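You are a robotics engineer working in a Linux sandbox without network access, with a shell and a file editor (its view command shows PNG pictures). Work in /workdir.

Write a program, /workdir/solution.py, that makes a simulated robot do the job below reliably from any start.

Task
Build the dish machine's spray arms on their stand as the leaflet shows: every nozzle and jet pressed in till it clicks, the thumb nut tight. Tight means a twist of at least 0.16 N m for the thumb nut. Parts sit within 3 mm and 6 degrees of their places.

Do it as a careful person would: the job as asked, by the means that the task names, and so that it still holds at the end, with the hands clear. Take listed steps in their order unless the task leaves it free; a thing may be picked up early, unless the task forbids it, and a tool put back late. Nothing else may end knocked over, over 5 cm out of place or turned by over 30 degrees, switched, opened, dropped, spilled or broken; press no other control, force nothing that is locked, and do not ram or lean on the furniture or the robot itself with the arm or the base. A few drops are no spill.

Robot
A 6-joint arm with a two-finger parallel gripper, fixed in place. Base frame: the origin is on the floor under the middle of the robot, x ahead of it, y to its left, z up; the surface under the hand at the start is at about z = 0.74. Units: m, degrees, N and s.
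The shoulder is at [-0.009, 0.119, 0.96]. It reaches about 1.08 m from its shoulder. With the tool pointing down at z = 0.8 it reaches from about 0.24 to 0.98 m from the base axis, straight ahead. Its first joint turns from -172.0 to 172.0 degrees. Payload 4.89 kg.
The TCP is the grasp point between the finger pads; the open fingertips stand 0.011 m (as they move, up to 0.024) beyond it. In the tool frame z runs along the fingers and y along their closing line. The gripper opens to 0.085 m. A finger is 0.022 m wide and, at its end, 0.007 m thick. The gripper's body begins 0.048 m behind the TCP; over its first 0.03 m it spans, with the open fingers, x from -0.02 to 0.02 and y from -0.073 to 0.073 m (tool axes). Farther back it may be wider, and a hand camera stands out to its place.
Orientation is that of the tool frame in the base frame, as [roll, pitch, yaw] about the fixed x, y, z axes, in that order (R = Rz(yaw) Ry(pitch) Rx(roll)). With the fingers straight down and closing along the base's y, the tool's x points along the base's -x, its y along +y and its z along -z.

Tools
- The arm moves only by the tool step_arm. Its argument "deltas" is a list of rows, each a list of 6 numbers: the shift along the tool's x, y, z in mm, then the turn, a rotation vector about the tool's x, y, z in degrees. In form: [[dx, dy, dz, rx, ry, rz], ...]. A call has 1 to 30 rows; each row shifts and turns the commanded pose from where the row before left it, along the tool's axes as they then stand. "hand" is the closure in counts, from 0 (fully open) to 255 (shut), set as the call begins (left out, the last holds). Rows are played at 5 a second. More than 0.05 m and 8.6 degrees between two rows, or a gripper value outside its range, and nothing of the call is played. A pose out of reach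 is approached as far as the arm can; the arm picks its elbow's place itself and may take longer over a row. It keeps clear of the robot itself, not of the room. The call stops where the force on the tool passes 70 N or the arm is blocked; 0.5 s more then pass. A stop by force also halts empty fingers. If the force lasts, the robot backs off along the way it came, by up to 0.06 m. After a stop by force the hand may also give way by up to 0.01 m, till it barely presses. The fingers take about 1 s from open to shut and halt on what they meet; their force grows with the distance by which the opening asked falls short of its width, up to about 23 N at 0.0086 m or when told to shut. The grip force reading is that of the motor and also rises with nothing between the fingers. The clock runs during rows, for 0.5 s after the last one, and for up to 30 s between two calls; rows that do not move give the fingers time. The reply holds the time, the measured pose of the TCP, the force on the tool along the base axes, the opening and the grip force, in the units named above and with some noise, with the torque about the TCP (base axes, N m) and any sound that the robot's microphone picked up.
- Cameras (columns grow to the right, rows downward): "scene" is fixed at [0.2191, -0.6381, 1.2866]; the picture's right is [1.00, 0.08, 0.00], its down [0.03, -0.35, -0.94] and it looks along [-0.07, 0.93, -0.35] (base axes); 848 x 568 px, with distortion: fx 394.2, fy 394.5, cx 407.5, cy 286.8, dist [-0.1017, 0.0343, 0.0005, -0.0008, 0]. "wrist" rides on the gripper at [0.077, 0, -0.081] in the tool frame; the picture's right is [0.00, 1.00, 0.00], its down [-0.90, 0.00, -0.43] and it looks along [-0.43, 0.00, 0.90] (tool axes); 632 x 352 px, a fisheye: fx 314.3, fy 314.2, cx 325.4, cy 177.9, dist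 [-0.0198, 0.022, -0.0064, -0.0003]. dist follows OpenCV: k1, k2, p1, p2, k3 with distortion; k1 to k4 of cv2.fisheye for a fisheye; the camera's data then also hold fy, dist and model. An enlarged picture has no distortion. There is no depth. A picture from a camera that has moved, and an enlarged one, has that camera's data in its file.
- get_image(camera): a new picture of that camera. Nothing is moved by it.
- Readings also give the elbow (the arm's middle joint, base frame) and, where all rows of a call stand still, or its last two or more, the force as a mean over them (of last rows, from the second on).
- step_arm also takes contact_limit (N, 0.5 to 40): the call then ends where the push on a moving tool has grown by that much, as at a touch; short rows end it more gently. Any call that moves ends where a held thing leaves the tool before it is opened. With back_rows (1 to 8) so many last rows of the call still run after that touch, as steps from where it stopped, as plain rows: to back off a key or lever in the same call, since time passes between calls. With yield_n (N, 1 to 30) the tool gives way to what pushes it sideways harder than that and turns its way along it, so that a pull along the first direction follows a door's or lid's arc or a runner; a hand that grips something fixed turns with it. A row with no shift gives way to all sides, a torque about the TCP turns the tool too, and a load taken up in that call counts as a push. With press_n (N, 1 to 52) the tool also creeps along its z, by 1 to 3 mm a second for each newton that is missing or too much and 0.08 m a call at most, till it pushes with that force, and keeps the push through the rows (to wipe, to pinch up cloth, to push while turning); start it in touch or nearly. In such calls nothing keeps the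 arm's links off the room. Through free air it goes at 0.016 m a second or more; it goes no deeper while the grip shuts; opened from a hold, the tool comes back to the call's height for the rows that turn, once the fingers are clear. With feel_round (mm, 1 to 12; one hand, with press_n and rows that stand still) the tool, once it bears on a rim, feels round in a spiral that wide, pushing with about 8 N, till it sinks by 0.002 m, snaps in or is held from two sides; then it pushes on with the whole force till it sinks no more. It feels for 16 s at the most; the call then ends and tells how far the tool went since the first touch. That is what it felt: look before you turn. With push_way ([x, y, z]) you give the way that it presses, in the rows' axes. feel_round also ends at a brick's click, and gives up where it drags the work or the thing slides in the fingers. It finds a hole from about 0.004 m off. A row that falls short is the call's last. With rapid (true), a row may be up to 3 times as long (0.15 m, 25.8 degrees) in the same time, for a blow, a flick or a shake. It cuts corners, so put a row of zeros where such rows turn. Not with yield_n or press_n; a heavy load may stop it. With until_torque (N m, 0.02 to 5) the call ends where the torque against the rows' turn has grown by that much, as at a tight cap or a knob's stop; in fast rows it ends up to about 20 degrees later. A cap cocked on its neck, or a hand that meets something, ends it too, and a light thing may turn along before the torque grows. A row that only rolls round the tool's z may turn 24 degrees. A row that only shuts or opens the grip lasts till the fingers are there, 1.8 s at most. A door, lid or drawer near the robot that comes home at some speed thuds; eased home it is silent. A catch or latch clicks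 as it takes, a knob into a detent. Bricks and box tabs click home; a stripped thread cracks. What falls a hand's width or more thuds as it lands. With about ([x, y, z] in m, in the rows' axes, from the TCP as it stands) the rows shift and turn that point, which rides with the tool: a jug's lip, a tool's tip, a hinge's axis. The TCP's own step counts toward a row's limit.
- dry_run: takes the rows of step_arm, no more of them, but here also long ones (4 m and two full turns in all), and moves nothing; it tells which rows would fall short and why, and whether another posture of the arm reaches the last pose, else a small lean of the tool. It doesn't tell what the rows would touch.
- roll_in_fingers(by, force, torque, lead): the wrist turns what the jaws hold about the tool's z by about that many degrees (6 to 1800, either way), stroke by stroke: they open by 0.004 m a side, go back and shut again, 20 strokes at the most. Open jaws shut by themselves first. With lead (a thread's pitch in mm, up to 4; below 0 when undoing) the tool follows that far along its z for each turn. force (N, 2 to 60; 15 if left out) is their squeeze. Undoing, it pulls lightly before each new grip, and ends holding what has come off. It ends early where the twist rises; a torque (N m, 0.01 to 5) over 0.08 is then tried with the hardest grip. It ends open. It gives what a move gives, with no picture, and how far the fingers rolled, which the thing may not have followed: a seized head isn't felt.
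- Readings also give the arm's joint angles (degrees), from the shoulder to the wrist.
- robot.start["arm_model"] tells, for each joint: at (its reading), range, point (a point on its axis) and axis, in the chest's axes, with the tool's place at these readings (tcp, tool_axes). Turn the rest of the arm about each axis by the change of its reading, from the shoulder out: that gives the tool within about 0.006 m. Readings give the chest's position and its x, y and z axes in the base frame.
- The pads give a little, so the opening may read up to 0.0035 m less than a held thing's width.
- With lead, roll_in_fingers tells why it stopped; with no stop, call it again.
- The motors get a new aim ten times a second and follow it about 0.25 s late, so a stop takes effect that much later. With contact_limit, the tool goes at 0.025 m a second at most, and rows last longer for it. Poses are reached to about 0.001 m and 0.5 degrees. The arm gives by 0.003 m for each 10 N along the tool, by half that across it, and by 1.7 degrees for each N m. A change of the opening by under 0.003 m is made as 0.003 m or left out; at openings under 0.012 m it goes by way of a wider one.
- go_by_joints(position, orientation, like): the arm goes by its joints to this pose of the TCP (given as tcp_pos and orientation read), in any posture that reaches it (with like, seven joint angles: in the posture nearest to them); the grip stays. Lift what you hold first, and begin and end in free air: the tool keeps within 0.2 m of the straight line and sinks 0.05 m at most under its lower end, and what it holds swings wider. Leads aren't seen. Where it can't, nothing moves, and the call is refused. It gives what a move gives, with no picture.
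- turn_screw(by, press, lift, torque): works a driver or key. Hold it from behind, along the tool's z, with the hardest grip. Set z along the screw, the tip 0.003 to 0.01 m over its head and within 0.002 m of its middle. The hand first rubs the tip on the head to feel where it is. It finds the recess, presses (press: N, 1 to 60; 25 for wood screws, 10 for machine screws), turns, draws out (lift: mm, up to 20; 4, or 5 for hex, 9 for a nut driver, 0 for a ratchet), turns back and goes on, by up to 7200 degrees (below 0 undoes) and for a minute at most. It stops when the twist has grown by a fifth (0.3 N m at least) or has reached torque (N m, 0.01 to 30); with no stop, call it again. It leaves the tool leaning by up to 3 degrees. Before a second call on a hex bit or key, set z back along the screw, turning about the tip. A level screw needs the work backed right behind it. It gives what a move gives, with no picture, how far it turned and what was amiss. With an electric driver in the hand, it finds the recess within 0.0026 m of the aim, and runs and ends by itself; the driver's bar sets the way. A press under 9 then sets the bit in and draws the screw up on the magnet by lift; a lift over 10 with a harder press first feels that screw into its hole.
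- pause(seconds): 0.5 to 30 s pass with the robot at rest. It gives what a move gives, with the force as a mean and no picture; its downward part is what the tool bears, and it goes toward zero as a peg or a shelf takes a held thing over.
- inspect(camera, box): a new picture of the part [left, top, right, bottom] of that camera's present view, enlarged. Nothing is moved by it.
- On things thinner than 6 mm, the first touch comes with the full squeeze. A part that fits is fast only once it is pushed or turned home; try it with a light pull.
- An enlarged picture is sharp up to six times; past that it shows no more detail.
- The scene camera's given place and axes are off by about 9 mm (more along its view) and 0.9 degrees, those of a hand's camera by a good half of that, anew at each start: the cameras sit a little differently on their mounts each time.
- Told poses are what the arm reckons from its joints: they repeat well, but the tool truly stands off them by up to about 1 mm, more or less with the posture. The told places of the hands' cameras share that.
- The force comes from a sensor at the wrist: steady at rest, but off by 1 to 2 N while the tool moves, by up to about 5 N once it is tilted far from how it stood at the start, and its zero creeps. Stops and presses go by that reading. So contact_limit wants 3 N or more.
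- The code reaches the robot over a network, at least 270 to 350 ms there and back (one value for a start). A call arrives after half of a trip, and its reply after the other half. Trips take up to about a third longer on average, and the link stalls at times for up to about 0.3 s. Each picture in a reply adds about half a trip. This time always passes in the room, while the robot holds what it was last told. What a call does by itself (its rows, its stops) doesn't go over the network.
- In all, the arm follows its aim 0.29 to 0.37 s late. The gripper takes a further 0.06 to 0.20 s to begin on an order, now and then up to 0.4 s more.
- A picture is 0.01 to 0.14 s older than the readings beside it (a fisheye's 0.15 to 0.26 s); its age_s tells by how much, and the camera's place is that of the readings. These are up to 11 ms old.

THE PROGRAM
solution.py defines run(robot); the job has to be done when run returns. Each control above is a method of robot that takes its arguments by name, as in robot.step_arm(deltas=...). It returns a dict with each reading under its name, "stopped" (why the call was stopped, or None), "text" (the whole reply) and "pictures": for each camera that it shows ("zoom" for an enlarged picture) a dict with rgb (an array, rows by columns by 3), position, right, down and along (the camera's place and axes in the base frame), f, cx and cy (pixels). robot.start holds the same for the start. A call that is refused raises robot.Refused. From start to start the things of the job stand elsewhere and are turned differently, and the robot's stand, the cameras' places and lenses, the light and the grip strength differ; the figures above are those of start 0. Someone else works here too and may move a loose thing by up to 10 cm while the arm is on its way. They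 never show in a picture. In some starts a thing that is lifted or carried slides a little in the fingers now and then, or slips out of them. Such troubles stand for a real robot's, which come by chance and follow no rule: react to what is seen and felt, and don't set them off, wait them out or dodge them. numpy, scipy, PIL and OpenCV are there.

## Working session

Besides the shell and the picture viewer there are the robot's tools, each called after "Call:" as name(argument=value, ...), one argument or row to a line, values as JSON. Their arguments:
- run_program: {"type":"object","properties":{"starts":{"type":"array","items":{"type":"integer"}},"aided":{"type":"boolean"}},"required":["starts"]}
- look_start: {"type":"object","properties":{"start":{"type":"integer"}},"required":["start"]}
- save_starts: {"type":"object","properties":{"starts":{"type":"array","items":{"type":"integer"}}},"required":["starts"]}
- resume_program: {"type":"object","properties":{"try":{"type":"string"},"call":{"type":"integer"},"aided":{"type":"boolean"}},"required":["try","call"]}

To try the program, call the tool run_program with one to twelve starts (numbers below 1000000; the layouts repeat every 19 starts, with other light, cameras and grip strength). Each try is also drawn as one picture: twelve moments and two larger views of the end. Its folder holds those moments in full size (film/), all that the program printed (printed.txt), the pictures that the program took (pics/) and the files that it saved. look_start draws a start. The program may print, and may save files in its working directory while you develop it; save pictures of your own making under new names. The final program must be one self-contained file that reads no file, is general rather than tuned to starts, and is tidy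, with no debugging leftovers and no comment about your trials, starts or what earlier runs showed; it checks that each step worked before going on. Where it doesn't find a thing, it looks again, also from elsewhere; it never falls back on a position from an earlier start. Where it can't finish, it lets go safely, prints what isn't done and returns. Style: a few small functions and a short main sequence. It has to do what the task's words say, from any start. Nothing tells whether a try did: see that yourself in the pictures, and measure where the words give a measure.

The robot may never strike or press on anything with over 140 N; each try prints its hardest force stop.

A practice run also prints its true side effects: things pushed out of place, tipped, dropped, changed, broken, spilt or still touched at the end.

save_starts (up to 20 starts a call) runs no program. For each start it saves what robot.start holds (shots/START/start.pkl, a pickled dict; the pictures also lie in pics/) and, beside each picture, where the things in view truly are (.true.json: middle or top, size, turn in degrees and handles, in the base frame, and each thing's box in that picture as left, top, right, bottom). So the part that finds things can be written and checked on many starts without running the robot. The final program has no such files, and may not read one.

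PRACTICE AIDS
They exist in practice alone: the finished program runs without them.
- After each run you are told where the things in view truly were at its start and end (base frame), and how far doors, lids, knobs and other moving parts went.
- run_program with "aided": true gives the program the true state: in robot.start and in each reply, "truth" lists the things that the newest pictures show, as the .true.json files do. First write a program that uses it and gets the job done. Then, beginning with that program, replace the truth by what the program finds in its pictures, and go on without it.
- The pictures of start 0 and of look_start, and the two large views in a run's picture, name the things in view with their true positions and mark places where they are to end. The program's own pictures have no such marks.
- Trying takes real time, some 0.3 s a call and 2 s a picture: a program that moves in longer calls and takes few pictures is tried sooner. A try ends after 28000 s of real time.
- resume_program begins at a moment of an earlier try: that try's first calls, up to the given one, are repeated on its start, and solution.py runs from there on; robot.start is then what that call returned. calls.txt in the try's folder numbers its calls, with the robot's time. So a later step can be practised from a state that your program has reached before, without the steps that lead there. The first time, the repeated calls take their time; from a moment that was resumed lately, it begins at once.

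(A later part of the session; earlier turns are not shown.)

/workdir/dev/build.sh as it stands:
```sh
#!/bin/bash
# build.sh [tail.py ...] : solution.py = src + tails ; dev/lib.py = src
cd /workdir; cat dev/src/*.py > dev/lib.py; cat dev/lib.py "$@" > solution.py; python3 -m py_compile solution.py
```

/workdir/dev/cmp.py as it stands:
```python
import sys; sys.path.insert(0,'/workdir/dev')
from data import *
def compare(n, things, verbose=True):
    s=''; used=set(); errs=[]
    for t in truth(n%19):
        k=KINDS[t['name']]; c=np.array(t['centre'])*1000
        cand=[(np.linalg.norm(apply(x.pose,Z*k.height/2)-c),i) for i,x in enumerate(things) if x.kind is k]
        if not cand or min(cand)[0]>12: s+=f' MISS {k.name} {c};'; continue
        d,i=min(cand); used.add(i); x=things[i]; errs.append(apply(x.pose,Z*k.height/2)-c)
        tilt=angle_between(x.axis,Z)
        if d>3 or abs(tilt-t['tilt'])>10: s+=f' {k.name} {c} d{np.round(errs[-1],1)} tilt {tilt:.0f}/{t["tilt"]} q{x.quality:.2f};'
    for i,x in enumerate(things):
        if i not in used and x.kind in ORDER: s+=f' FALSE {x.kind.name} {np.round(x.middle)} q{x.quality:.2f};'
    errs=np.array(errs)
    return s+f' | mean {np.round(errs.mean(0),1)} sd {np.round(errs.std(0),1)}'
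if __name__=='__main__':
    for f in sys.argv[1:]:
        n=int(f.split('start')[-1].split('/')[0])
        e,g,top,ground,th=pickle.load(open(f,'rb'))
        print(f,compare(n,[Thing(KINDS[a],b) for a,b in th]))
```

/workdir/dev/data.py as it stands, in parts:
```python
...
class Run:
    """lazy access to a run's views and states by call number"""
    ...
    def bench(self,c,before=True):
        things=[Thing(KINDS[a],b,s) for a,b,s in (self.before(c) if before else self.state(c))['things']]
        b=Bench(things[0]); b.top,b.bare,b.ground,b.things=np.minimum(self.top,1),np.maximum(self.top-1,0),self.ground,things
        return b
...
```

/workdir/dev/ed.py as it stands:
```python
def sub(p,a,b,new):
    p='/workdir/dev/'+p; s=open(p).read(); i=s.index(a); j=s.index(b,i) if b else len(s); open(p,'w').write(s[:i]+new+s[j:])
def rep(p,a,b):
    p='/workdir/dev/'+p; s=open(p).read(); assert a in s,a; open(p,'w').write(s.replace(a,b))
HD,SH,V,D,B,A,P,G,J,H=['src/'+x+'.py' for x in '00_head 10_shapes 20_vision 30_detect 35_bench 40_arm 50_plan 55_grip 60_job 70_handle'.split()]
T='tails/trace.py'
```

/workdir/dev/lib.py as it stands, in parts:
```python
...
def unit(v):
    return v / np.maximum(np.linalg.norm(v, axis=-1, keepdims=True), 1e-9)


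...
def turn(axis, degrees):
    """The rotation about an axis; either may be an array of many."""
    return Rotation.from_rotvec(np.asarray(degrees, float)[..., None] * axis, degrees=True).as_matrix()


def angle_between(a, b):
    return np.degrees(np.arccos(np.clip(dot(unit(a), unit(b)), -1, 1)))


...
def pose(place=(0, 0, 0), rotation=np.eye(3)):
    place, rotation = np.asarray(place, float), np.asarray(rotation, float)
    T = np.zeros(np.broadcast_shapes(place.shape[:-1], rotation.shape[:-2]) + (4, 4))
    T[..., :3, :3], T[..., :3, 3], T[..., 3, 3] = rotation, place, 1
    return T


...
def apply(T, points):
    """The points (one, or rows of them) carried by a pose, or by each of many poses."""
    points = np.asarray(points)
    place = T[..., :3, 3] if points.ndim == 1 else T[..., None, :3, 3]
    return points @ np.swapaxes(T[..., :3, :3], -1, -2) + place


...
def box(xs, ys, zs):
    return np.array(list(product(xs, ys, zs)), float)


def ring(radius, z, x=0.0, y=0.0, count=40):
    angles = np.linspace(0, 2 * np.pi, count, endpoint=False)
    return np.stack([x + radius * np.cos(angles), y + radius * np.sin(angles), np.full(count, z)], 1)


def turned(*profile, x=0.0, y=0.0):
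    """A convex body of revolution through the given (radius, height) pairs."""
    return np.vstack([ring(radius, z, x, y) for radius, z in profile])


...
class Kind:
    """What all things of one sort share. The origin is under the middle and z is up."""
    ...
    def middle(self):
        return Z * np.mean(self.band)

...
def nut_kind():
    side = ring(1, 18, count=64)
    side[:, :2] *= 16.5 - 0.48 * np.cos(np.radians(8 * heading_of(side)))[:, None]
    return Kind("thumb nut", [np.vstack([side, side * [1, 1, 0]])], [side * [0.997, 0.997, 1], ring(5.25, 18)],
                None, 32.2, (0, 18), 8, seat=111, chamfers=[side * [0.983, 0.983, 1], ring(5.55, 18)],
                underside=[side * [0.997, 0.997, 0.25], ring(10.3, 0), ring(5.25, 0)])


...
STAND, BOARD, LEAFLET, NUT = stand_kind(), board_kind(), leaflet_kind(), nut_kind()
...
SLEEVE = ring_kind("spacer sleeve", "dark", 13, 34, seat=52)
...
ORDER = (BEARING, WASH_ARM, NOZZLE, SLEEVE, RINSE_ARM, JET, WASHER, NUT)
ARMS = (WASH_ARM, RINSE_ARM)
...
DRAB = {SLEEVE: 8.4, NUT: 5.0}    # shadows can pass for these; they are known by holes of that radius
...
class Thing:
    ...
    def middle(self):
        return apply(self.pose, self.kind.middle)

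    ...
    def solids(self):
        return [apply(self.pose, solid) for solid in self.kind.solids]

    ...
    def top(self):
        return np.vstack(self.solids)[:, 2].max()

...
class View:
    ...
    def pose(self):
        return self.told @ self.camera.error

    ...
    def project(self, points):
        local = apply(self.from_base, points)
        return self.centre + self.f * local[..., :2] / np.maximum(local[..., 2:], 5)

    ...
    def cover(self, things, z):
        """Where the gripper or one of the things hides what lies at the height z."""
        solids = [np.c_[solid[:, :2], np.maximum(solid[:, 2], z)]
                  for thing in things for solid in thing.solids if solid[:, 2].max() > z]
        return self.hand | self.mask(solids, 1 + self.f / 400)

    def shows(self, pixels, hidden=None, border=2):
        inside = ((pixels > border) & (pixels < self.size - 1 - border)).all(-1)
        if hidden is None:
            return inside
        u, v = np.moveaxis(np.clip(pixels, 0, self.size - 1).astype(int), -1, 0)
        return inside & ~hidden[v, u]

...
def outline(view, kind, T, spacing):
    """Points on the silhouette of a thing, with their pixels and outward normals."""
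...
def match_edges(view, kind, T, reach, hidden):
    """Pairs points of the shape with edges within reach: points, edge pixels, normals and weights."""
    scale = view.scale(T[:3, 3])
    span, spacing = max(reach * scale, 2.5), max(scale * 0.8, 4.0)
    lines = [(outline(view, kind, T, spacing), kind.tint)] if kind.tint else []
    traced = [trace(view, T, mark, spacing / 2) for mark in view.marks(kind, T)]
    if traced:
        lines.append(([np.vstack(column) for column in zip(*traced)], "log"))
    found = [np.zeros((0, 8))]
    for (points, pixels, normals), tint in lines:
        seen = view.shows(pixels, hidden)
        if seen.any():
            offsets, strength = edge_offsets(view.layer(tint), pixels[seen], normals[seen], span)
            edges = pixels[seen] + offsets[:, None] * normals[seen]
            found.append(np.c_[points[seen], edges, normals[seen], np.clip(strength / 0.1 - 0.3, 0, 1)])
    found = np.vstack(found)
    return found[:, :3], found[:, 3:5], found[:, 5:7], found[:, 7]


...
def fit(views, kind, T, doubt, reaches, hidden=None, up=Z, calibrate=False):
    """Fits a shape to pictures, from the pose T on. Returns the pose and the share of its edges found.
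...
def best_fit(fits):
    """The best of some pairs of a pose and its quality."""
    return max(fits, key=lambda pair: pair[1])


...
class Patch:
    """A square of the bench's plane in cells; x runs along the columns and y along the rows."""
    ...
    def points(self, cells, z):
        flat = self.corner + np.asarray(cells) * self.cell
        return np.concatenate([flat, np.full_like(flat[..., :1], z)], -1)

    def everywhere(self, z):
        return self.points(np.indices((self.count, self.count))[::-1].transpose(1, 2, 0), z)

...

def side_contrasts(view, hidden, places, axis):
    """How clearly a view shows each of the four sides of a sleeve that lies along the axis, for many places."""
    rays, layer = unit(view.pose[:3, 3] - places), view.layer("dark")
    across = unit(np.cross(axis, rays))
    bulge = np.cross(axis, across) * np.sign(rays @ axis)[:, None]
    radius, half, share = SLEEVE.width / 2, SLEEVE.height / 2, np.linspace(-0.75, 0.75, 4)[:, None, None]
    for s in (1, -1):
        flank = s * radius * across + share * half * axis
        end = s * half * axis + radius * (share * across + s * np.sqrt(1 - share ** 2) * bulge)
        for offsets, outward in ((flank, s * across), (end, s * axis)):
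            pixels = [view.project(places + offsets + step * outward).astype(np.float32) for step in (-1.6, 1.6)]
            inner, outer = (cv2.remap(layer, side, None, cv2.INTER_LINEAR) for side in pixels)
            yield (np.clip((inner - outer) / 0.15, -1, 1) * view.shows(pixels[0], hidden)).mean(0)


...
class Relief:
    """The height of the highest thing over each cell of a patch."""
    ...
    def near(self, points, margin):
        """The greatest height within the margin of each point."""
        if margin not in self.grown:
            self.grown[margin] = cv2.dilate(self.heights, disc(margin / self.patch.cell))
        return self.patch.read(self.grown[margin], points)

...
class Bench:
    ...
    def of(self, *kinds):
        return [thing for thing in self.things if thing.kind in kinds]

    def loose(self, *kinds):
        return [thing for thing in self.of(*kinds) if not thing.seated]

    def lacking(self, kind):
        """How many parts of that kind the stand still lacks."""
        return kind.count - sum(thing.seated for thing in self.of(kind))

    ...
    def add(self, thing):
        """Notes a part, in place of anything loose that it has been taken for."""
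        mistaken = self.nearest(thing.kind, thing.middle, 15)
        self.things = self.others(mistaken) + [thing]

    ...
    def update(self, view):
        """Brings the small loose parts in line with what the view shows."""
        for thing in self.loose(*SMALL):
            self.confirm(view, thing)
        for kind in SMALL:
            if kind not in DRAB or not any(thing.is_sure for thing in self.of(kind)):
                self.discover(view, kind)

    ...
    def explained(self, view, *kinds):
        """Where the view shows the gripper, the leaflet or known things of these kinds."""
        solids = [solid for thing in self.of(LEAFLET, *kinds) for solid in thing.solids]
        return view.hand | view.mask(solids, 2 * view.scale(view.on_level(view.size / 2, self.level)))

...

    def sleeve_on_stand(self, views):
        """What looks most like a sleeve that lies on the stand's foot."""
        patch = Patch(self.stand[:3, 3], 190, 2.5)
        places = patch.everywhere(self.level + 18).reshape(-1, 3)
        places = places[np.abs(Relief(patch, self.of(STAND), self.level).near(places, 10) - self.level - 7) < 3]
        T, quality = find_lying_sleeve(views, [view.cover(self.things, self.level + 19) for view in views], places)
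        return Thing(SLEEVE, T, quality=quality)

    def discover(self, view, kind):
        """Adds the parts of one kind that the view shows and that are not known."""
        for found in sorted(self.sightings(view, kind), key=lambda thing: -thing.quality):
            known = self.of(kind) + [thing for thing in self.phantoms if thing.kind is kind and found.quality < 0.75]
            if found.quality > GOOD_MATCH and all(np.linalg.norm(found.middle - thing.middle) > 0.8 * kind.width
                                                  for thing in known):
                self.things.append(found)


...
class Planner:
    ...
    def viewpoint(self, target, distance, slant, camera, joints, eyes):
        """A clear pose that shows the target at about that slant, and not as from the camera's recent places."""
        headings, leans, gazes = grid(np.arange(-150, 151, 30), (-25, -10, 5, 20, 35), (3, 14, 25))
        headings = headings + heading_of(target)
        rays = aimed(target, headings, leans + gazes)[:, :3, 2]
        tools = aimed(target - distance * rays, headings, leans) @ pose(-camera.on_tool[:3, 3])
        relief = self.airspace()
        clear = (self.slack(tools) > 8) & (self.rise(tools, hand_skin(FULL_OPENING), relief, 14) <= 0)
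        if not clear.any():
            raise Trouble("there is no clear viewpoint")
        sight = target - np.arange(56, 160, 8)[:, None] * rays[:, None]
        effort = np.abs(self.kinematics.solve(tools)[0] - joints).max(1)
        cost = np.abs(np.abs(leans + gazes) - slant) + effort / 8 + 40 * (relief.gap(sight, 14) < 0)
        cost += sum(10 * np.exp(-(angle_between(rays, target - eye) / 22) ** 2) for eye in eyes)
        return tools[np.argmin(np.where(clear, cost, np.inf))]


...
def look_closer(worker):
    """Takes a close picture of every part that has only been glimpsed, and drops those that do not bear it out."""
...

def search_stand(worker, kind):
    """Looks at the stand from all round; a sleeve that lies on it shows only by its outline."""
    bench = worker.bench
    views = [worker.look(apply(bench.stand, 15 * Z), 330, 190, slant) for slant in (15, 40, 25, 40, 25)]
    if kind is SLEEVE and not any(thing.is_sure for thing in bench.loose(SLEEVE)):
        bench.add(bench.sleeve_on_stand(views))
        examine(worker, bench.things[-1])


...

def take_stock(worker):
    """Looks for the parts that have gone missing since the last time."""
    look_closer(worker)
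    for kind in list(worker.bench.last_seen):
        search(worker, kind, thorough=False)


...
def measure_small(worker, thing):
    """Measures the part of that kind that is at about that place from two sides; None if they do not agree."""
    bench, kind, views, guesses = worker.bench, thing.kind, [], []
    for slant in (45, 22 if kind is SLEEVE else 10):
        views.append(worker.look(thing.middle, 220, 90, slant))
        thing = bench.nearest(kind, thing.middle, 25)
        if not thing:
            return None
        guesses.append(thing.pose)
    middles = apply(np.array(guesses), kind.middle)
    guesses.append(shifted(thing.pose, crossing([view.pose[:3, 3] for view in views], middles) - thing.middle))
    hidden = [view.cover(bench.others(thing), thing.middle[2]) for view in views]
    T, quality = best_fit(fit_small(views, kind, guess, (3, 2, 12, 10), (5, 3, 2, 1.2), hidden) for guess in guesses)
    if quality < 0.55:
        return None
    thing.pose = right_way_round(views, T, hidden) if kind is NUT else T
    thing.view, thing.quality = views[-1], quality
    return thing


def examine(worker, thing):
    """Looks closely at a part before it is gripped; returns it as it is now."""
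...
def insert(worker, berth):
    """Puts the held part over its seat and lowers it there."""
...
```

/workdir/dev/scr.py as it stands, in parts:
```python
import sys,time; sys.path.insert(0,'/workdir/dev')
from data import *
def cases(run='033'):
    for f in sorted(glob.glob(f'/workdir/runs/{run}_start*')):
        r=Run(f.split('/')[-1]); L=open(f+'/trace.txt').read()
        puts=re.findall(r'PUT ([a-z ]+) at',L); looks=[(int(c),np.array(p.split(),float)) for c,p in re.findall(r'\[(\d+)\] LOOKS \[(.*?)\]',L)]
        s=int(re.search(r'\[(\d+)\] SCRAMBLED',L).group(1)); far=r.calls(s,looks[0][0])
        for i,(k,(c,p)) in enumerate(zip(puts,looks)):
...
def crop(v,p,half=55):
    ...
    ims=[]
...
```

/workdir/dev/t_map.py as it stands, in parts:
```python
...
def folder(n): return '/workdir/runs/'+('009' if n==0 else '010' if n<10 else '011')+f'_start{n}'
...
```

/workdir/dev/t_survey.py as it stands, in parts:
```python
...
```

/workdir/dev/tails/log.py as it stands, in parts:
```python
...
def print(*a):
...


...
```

View /workdir/v/h38.png

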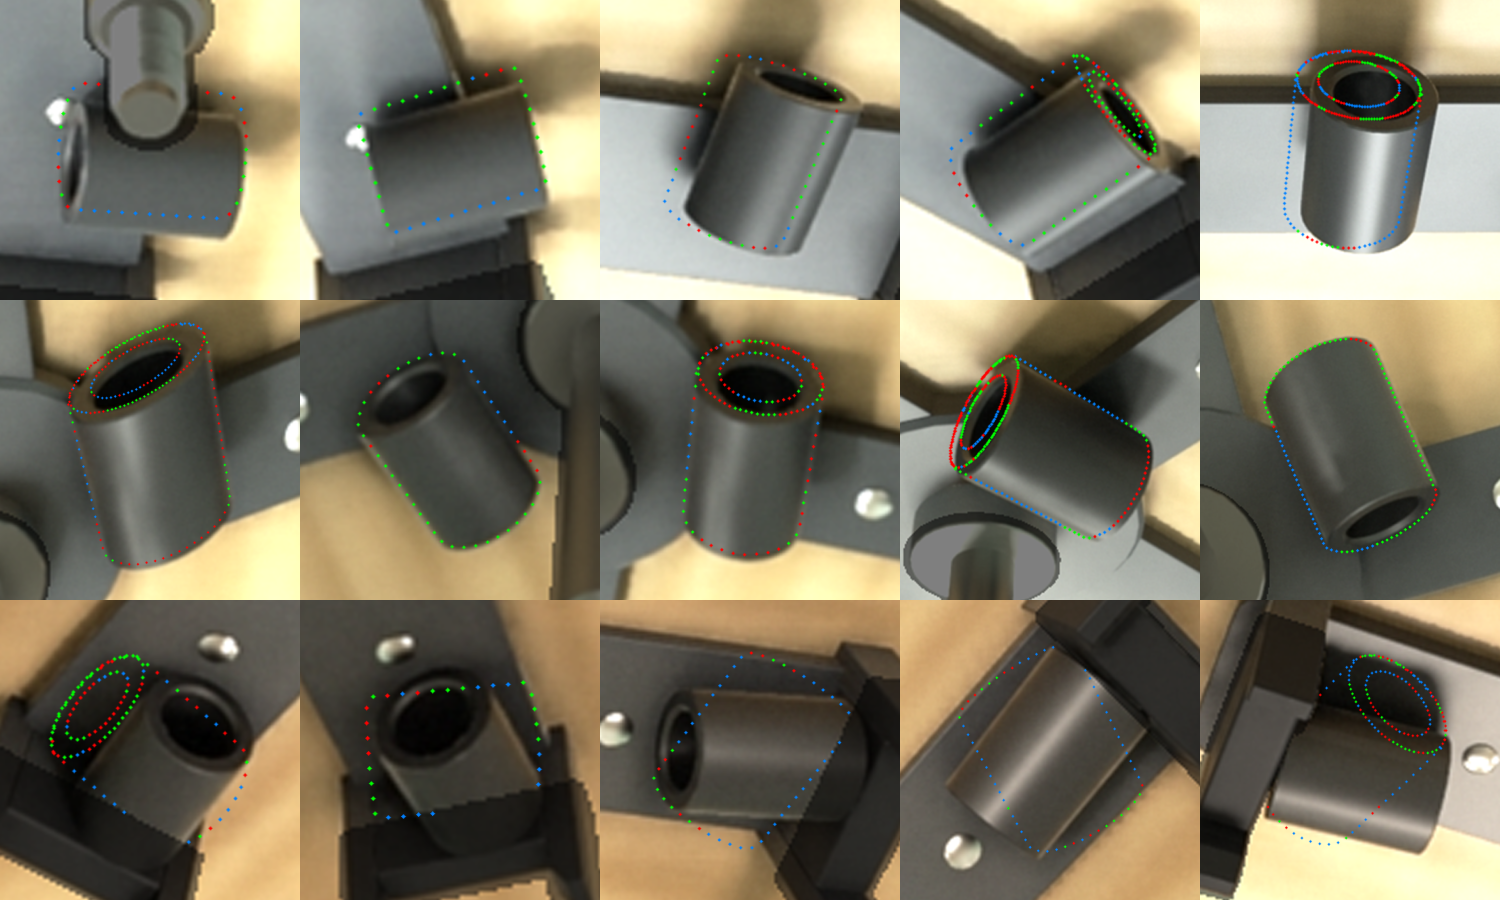

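```bash
cd /workdir && cat > /tmp/e5.py <<'E'
import sys; sys.path.insert(0,'/workdir/dev')
from ed import *
rep(SH,'''    return Kind("thumb nut", [np.vstack([side, side * [1, 1, 0]])], [side * [0.997, 0.997, 1], ring(5.25, 18)],
''','''    solids = [np.vstack([side, side * [1, 1, 0.25]]), turned((10.3, 0), (10.3, 4.5))]
    return Kind("thumb nut", solids, [side * [0.997, 0.997, 1], ring(5.25, 18)],
''')
rep(V,'''    lines = [(outline(view, kind, T, spacing), kind.tint)] if kind.tint else []
''','''    tint = "log" if kind in DRAB and abs(T[2, 2]) < 0.5 else kind.tint
    lines = [(outline(view, kind, T, spacing), tint)] if tint else []
''')
sub(D,'def side_contrasts','','''def side_contrasts(view, kind, hidden, places, axis):
    """How clearly a view shows each of the four sides of a part that lies along the axis, for many places."""
    rays, layer = unit(view.pose[:3, 3] - places), view.layer("log")
    across = unit(np.cross(axis, rays))
    bulge = np.cross(axis, across) * np.sign(rays @ axis)[:, None]
    radius, half, share = kind.width / 2, np.ptp(kind.solids[0][:, 2]) / 2, np.linspace(-0.75, 0.75, 4)[:, None, None]
    for s in (1, -1):
        flank = s * radius * across + share * half * axis
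        end = s * half * axis + radius * (share * across + s * np.sqrt(1 - share ** 2) * bulge)
        for offsets, outward in ((flank, s * across), (end, s * axis)):
            pixels = [view.project(places + offsets + step * outward).astype(np.float32) for step in (-1.6, 1.6)]
            inner, outer = (cv2.remap(layer, side, None, cv2.INTER_LINEAR) for side in pixels)
            yield (np.minimum(np.linalg.norm(inner - outer, axis=2) / 0.4, 1) * view.shows(pixels[0], hidden)).mean(0)


def find_lying(views, kind, hidden, places):
    """Picks out a part that lies on its side at one of the places by its outline in several views."""
    headings, fits = np.arange(0, 180, 12), []
    sides = np.array([np.mean([list(side_contrasts(view, kind, mask, places, axis))
                               for view, mask in zip(views, hidden)], 0) for axis in turn(Z, headings) @ X])
    scores = sides.mean(1) + sides.min(1)
    for _ in range(20):
        i, j = np.unravel_index(scores.argmax(), scores.shape)
        scores[np.ix_(np.abs(headings - headings[i]) < 20, np.linalg.norm(places - places[j], axis=1) < 5)] = 0
        guesses = pose(places[j], turn(Z, headings[i]) @ turn(Y, [90, -90])) @ pose(-kind.solids[0].mean(0))
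        fits += [fit(views, kind, guess, (3, 2, 8, 20), (4, 3, 2, 1.2), hidden) for guess in guesses]
    return best_fit(fits)


''')
sub(B,'    def sleeve_on_stand','    def discover','''    def lying_part(self, views, kind, centre):
        """What looks most like a part of that kind on its side, near a place."""
        patch = Patch(centre, 90, 2.5)
        places = patch.everywhere(kind.width / 2 - 1).reshape(-1, 3)
        floors = Relief(patch, self.of(STAND, BOARD), self.level).near(places, 6)
        hidden = [view.cover(self.things, self.level + 19) | self.explained(view, *ORDER) for view in views]
        T, quality = find_lying(views, kind, hidden, (places + np.outer(floors, Z))[floors < self.level + 10])
        return Thing(kind, T, quality=quality)

''')
E
python3 /tmp/e5.py && dev/build.sh && cat > /tmp/tip10.py <<'E'
import sys,copy; sys.path.insert(0,'/workdir/dev')
from scr import *
class W:
    def __init__(s,b,views): s.bench,s.views=b,list(views)
    def look(s,*a):
        v=s.views.pop(0); s.bench.update(v); t=s.bench.loose(s.k); s.log+=' %.2f'%t[0].quality if t else ' gone'; return v
def one(case):
    r,k,p,S,z,pairs=case; t0=time.process_time(); p=np.array(p,float)
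    b=r.bench(z); b.things=[t for t in b.things if t.kind is not k and not t.seated]
    views=[r.view(c) for c in S]
    t=b.lying_part(views,k,p); base=list(b.things)
    b.things=base+[Thing(SLEEVE,pose(p-17*Z))]*1
    b.things[-1]=Thing(Kind('x',[box((-22,22),(-22,22),(0,36))]),pose(np.r_[p[:2],b.level])); f=b.lying_part(views,k,p)
    out=[f'{k.name[:6]} {t.quality:.2f} e {np.linalg.norm((t.middle-p)[:2]):.0f} z {t.middle[2]-b.level:.0f} false {f.quality:.2f}']
    for pair in pairs:
        b.things=base+[Thing(k,t.pose.copy(),quality=t.quality)]; w=W(b,[r.view(i) for i in pair]); w.log=''; w.k=k
        m=measure_small(w,b.things[-1])
        out.append(w.log+(f' -> {m.quality:.2f} e {np.linalg.norm(m.middle-t.middle):.0f}' if m else ' -> None'))
    return f'{r.folder[-10:]} {" |".join(out)} cpu {time.process_time()-t0:.0f}'
C=[(r,k,r.bench(near[0]).of(k)[-1].middle,near[:4],near[0],[(near[a],near[c]) for a,c in ((4,5),(4,7),(6,7))]) for r,k,p,far,near in cases('037') if k is SLEEVE]
C+=[(Run('038_start12'),SLEEVE,(710,197,760),[147,149,151,153],280,[(157,143)]),(Run('038_start8'),SLEEVE,(564,302,759),[196,237,186,188],280,[(255,226)]),(Run('038_start2'),SLEEVE,(411,318,760),[162,164,166,170],300,[]),
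 (Run('038_start0'),NUT,(518,384,760),[166,170,188,192],300,[(196,218)]),(Run('038_start7'),NUT,(466,223,759),[154,156,158,160],280,[(158,192)])]
def idx(i): return one(C[i])
from multiprocessing import Pool
with Pool(2) as p:
    for s in p.imap(idx,range(len(C))): print(s,flush=True)
E
python3 /tmp/tip10.py
```

```text
037_start0 spacer 0.73 e 1 z 19 false 0.18 | 0.64 0.90 -> 0.92 e 1 | 0.64 0.67 -> 0.69 e 1 | 0.72 0.66 -> 0.71 e 1 cpu 7
37_start11 spacer 0.81 e 2 z 19 false 0.24 | 0.87 0.93 -> 0.90 e 1 | 0.87 0.56 -> 0.58 e 0 | 0.77 0.59 -> 0.80 e 1 cpu 7
37_start12 spacer 0.83 e 1 z 18 false 0.30 | 0.94 0.95 -> 0.97 e 1 | 0.94 0.89 -> 0.91 e 1 | 0.86 0.80 -> 0.85 e 1 cpu 11
37_start14 spacer 0.90 e 9 z 17 false 0.35 | 0.81 0.97 -> 0.95 e 1 | 0.81 0.56 -> None | 0.92 0.90 -> 0.94 e 1 cpu 11
37_start15 spacer 0.83 e 4 z 19 false 0.47 | 0.94 0.88 -> 0.90 e 1 | 0.94 0.80 -> 0.92 e 1 | 0.77 0.58 -> 0.57 e 2 cpu 6
37_start17 spacer 0.72 e 3 z 19 false 0.16 | 0.73 0.81 -> 0.73 e 1 | 0.73 0.71 -> None | 0.88 0.87 -> 0.66 e 4 cpu 6
037_start2 spacer 0.77 e 6 z 18 false 0.30 | 0.88 0.72 -> 0.87 e 1 | 0.88 0.88 -> 0.89 e 1 | 0.50 0.88 -> 0.58 e 2 cpu 6
037_start4 spacer 0.71 e 4 z 19 false 0.20 | 0.71 0.87 -> 0.80 e 0 | 0.71 0.92 -> 0.79 e 0 | 0.95 0.95 -> 0.95 e 0 cpu 7
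037_start7 spacer 0.87 e 9 z 18 false 0.27 | 0.52 0.86 -> 0.59 e 1 | 0.52 0.88 -> None | 0.93 0.89 -> 0.87 e 1 cpu 8
037_start8 spacer 0.85 e 1 z 19 false 0.44 | 0.91 0.96 -> 0.92 e 1 | 0.91 0.84 -> 0.88 e 0 | 0.92 0.87 -> 0.78 e 3 cpu 10
38_start12 spacer 0.77 e 3 z 19 false 0.37 | 0.81 0.94 -> 0.71 e 0 cpu 7
038_start8 spacer 0.58 e 2 z 20 false 0.27 | 0.93 0.65 -> 0.64 e 1 cpu 8
038_start2 spacer 0.39 e 4 z 20 false 0.30 cpu 4
038_start0 thumb  0.39 e 8 z 15 false 0.22 | gone -> None cpu 6
038_start7 thumb  0.65 e 5 z 16 false 0.36 | 0.65 0.65 -> 0.64 e 0 cpu 6
```

```bash
cd /workdir && cat > /tmp/e6.py <<'E'
import sys; sys.path.insert(0,'/workdir/dev')
from ed import *
sub(J,'def search_stand','def take_stock','''def has_all(bench, kind):
    return len(bench.loose(kind)) >= bench.lacking(kind)


def search_around(worker, kind, place):
    """Looks at a place from several sides. A drab part that lies there may show only by its outline."""
    bench, views = worker.bench, []
    for distance, half_width, slant in ((330, 190, 15), (300, 150, 40), (280, 130, 40), (280, 130, 20)):
        views.append(worker.look(place, distance, half_width, slant))
        look_closer(worker)
        if has_all(bench, kind):
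            return
    found = bench.lying_part(views, kind, place) if kind in DRAB else None
    if found and found.quality > 0.35:
        bench.add(found)
        examine(worker, found)


def search(worker, kind, thorough):
    """Looks for missing parts of one kind: where one was last seen, from above, on the stand and maybe all over."""
    bench = worker.bench
    last = np.r_[bench.last_seen.get(kind, bench.stand[:3, 3])[:2], bench.level + 10]
    legs = apply(bench.stand, [[95, 0, 15], [0, 60, 15], [-95, 0, 15], [0, -60, 15]])
    spots = bench.patch.points(np.argwhere(bench.top[10::45, 10::45])[:, ::-1] * 45 + 10, bench.level + 10)
    spots = sorted(spots, key=lambda spot: np.linalg.norm(spot - last)) if thorough else []
    steps = [partial(search_around, worker, kind, last), partial(sweep, worker)]
    steps += [partial(search_around, worker, kind, leg) for leg in legs]
    steps += [partial(worker.look, spot, 280, 150, 30) for spot in spots]
    for step in [partial(sweep, worker)] * 3 if kind in ARMS else steps:
        if has_all(bench, kind):
            break
        with suppress(Trouble):
            step()
        look_closer(worker)
    bench.last_seen.pop(kind, None)


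''')
rep(J,'''    bench, kind, views, guesses = worker.bench, thing.kind, [], []
''','''    bench, kind, views, guesses = worker.bench, thing.kind, [], [thing.pose]
''')
rep(J,'''    middles = apply(np.array(guesses), kind.middle)
''','''    middles = apply(np.array(guesses[1:]), kind.middle)
''')
rep(P,'''        cost += sum(10 * np.exp(-(angle_between(rays, target - eye) / 22) ** 2) for eye in eyes)
''','''        for apart in (angle_between(rays, target - eye) for eye in eyes):
            cost += 10 * np.exp(-(apart / 22) ** 2) + 30 * (apart < 4)
''')
E
python3 /tmp/e6.py && dev/build.sh && python3 /tmp/tip10.py | cut -c1-170; time python3 dev/t_survey.py 2>&1 | grep -o "^[0-9]* far\|near:\|FALSE[^;]*;\|MISS[^;]*;\|spacer sleeve[^;]*;\|thumb nut[^;]*;\|cpu.*" | tr '\n' ' ' | sed 's/cpu \([0-9]*\)/cpu \1\n/g'
```

```text
037_start0 spacer 0.73 e 1 z 19 false 0.18 | 0.64 0.90 -> 0.92 e 1 | 0.64 0.67 -> 0.69 e 1 | 0.72 0.66 -> 0.71 e 1 cpu 7
37_start11 spacer 0.81 e 2 z 19 false 0.24 | 0.87 0.93 -> 0.90 e 1 | 0.87 0.56 -> 0.59 e 0 | 0.77 0.59 -> 0.80 e 1 cpu 8
37_start12 spacer 0.83 e 1 z 18 false 0.30 | 0.94 0.95 -> 0.97 e 1 | 0.94 0.89 -> 0.91 e 1 | 0.86 0.80 -> 0.86 e 1 cpu 10
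37_start14 spacer 0.90 e 9 z 17 false 0.35 | 0.81 0.97 -> 0.95 e 1 | 0.81 0.56 -> 0.90 e 1 | 0.92 0.90 -> 0.94 e 1 cpu 10
37_start15 spacer 0.83 e 4 z 19 false 0.47 | 0.94 0.88 -> 0.92 e 1 | 0.94 0.80 -> 0.92 e 1 | 0.77 0.58 -> 0.63 e 1 cpu 6
37_start17 spacer 0.72 e 3 z 19 false 0.16 | 0.73 0.81 -> 0.73 e 1 | 0.73 0.71 -> None | 0.88 0.87 -> 0.66 e 4 cpu 6
037_start2 spacer 0.77 e 6 z 18 false 0.30 | 0.88 0.72 -> 0.87 e 1 | 0.88 0.88 -> 0.89 e 1 | 0.50 0.88 -> 0.58 e 2 cpu 6
037_start4 spacer 0.71 e 4 z 19 false 0.20 | 0.71 0.87 -> 0.80 e 0 | 0.71 0.92 -> 0.79 e 0 | 0.95 0.95 -> 0.95 e 0 cpu 7
037_start7 spacer 0.87 e 9 z 18 false 0.27 | 0.52 0.86 -> 0.59 e 1 | 0.52 0.88 -> None | 0.93 0.89 -> 0.88 e 1 cpu 7
037_start8 spacer 0.85 e 1 z 19 false 0.44 | 0.91 0.96 -> 0.92 e 1 | 0.91 0.84 -> 0.88 e 0 | 0.92 0.87 -> 0.78 e 3 cpu 12
38_start12 spacer 0.77 e 3 z 19 false 0.37 | 0.81 0.94 -> 0.71 e 0 cpu 5
038_start8 spacer 0.58 e 2 z 20 false 0.27 | 0.93 0.65 -> 0.64 e 1 cpu 8
038_start2 spacer 0.39 e 4 z 20 false 0.30 cpu 4
038_start0 thumb  0.39 e 8 z 15 false 0.22 | gone -> None cpu 7
038_start7 thumb  0.65 e 5 z 16 false 0.36 | 0.65 0.65 -> 0.64 e 0 cpu 6
19 far spacer sleeve [813. 435. 757.] d[ 6.1  2.8 -2.8] tilt 85/0 q0.94; near: cpu 58
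 20 far spacer sleeve [972.  50. 757.] d[ 6.4 -3.1 -2. ] tilt 81/0 q0.95; FALSE spacer sleeve [672. 185. 765.] q0.50; near: spacer sleeve [972.  50. 757.] d[ 0.6 -1.8  2.6] tilt 7/0 q0.92; cpu 50
 21 far FALSE spacer sleeve [1063. -226.  754.] q0.54; FALSE spacer sleeve [1021. -258.  754.] q0.47; near: FALSE spacer sleeve [1063. -226.  754.] q0.54; FALSE spacer sleeve [1021. -258.  754.] q0.47; cpu 49
 22 far near: cpu 49
 23 far spacer sleeve [668. 277. 757.] d[ 4.   0.1 -3.1] tilt 111/0 q0.86; FALSE thumb nut [720. 165. 758.] q0.54; near: cpu 67
 24 far near: cpu 40
 25 far FALSE thumb nut [ 462. -194.  758.] q0.55; near: cpu 49
 26 far FALSE spacer sleeve [633.  91. 760.] q0.50; FALSE spacer sleeve [1017. -331.  754.] q0.55; FALSE thumb nut [448. 822. 752.] q0.46; near: FALSE spacer sleeve [1017. -331.  754.] q0.55; FALSE thumb nut [448. 822. 752.] q0.46; cpu 43
 27 far near: cpu 43
 28 far near: FALSE spacer sleeve [1103. -300.  754.] q0.57; FALSE spacer sleeve [1112. -256.  754.] q0.47; cpu 37
 29 far near: cpu 42
 30 far FALSE thumb nut [871.  76. 759.] q0.57; FALSE spacer sleeve [462. 351. 759.] q0.50; near: spacer sleeve [785. 238. 757.] d[ 2.1 -2.4  1.7] tilt 8/0 q0.94; FALSE spacer sleeve [462. 351. 759.] q0.50; cpu 44
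 31 far FALSE spacer sleeve [1047. -302.  754.] q0.47; near: FALSE spacer sleeve [1047. -302.  754.] q0.47; cpu 36
 32 far near: cpu 56
 33 far FALSE spacer sleeve [1014. -168.  754.] q0.59; near: cpu 59
 34 far FALSE thumb nut [505. 321. 759.] q0.46; near: cpu 47
 35 far near: cpu 58
 36 far spacer sleeve [1029.  -10.  757.] d[ 6.7  0.3 -3.3] tilt 80/0 q0.88; near: cpu 35
 37 far FALSE spacer sleeve [1029. -322.  754.] q0.47; near: FALSE spacer sleeve [1029. -322.  754.] q0.47; cpu 40
 
real	7m52.398s
user	15m1.525s
sys	0m1.290s
```

```bash
cd /workdir && ls && ls dev dev/src dev/tails && cat dev/build.sh && wc -l dev/src/*.py solution.py
```

```text
__pycache__
dev
pics
runs
shots
solution.py
start0
v
dev:
base.py
build.sh
cmp.py
col.pkl
data.py
ed.py
good_030.py
good_035.py
hands.py
ik0.py
large.pkl
lib.py
mont.py
ov1.py
p6.pkl
scr.py
seatsets.py
sol_029.py
src
t_111.py
t_bare.py
t_cal.py
t_col.py
t_corner.py
t_detect.py
t_dims.py
t_drab.py
t_grip.py
t_hand.py
t_hem.py
t_lag.py
t_leaf.py
t_leaf2.py
t_map.py
t_reach.py
t_scr.py
t_survey.py
t_tilt.py
t_tilt2.py
t_tri.py
tails
tools.py
tr.sh
v6.py
v_drop.py
v_scr.py

dev/src:
00_head.py
10_shapes.py
20_vision.py
30_detect.py
35_bench.py
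40_arm.py
50_plan.py
55_grip.py
60_job.py
70_handle.py

dev/tails:
armdrop.py
bare.py
calib.py
drop.py
exp.py
exp1.py
exp2.py
exp3.py
log.py
probe.py
scramble.py
survey0.py
survey1.py
trace.py
track.py
#!/bin/bash
# build.sh [tail.py ...] : solution.py = src + tails ; dev/lib.py = src
cd /workdir; cat dev/src/*.py > dev/lib.py; cat dev/lib.py "$@" > solution.py; python3 -m py_compile solution.py
   136 dev/src/00_head.py
   209 dev/src/10_shapes.py
   239 dev/src/20_vision.py
   218 dev/src/30_detect.py
   197 dev/src/35_bench.py
   158 dev/src/40_arm.py
   102 dev/src/50_plan.py
   206 dev/src/55_grip.py
   259 dev/src/60_job.py
   395 dev/src/70_handle.py
  2119 solution.py
  4238 total
```

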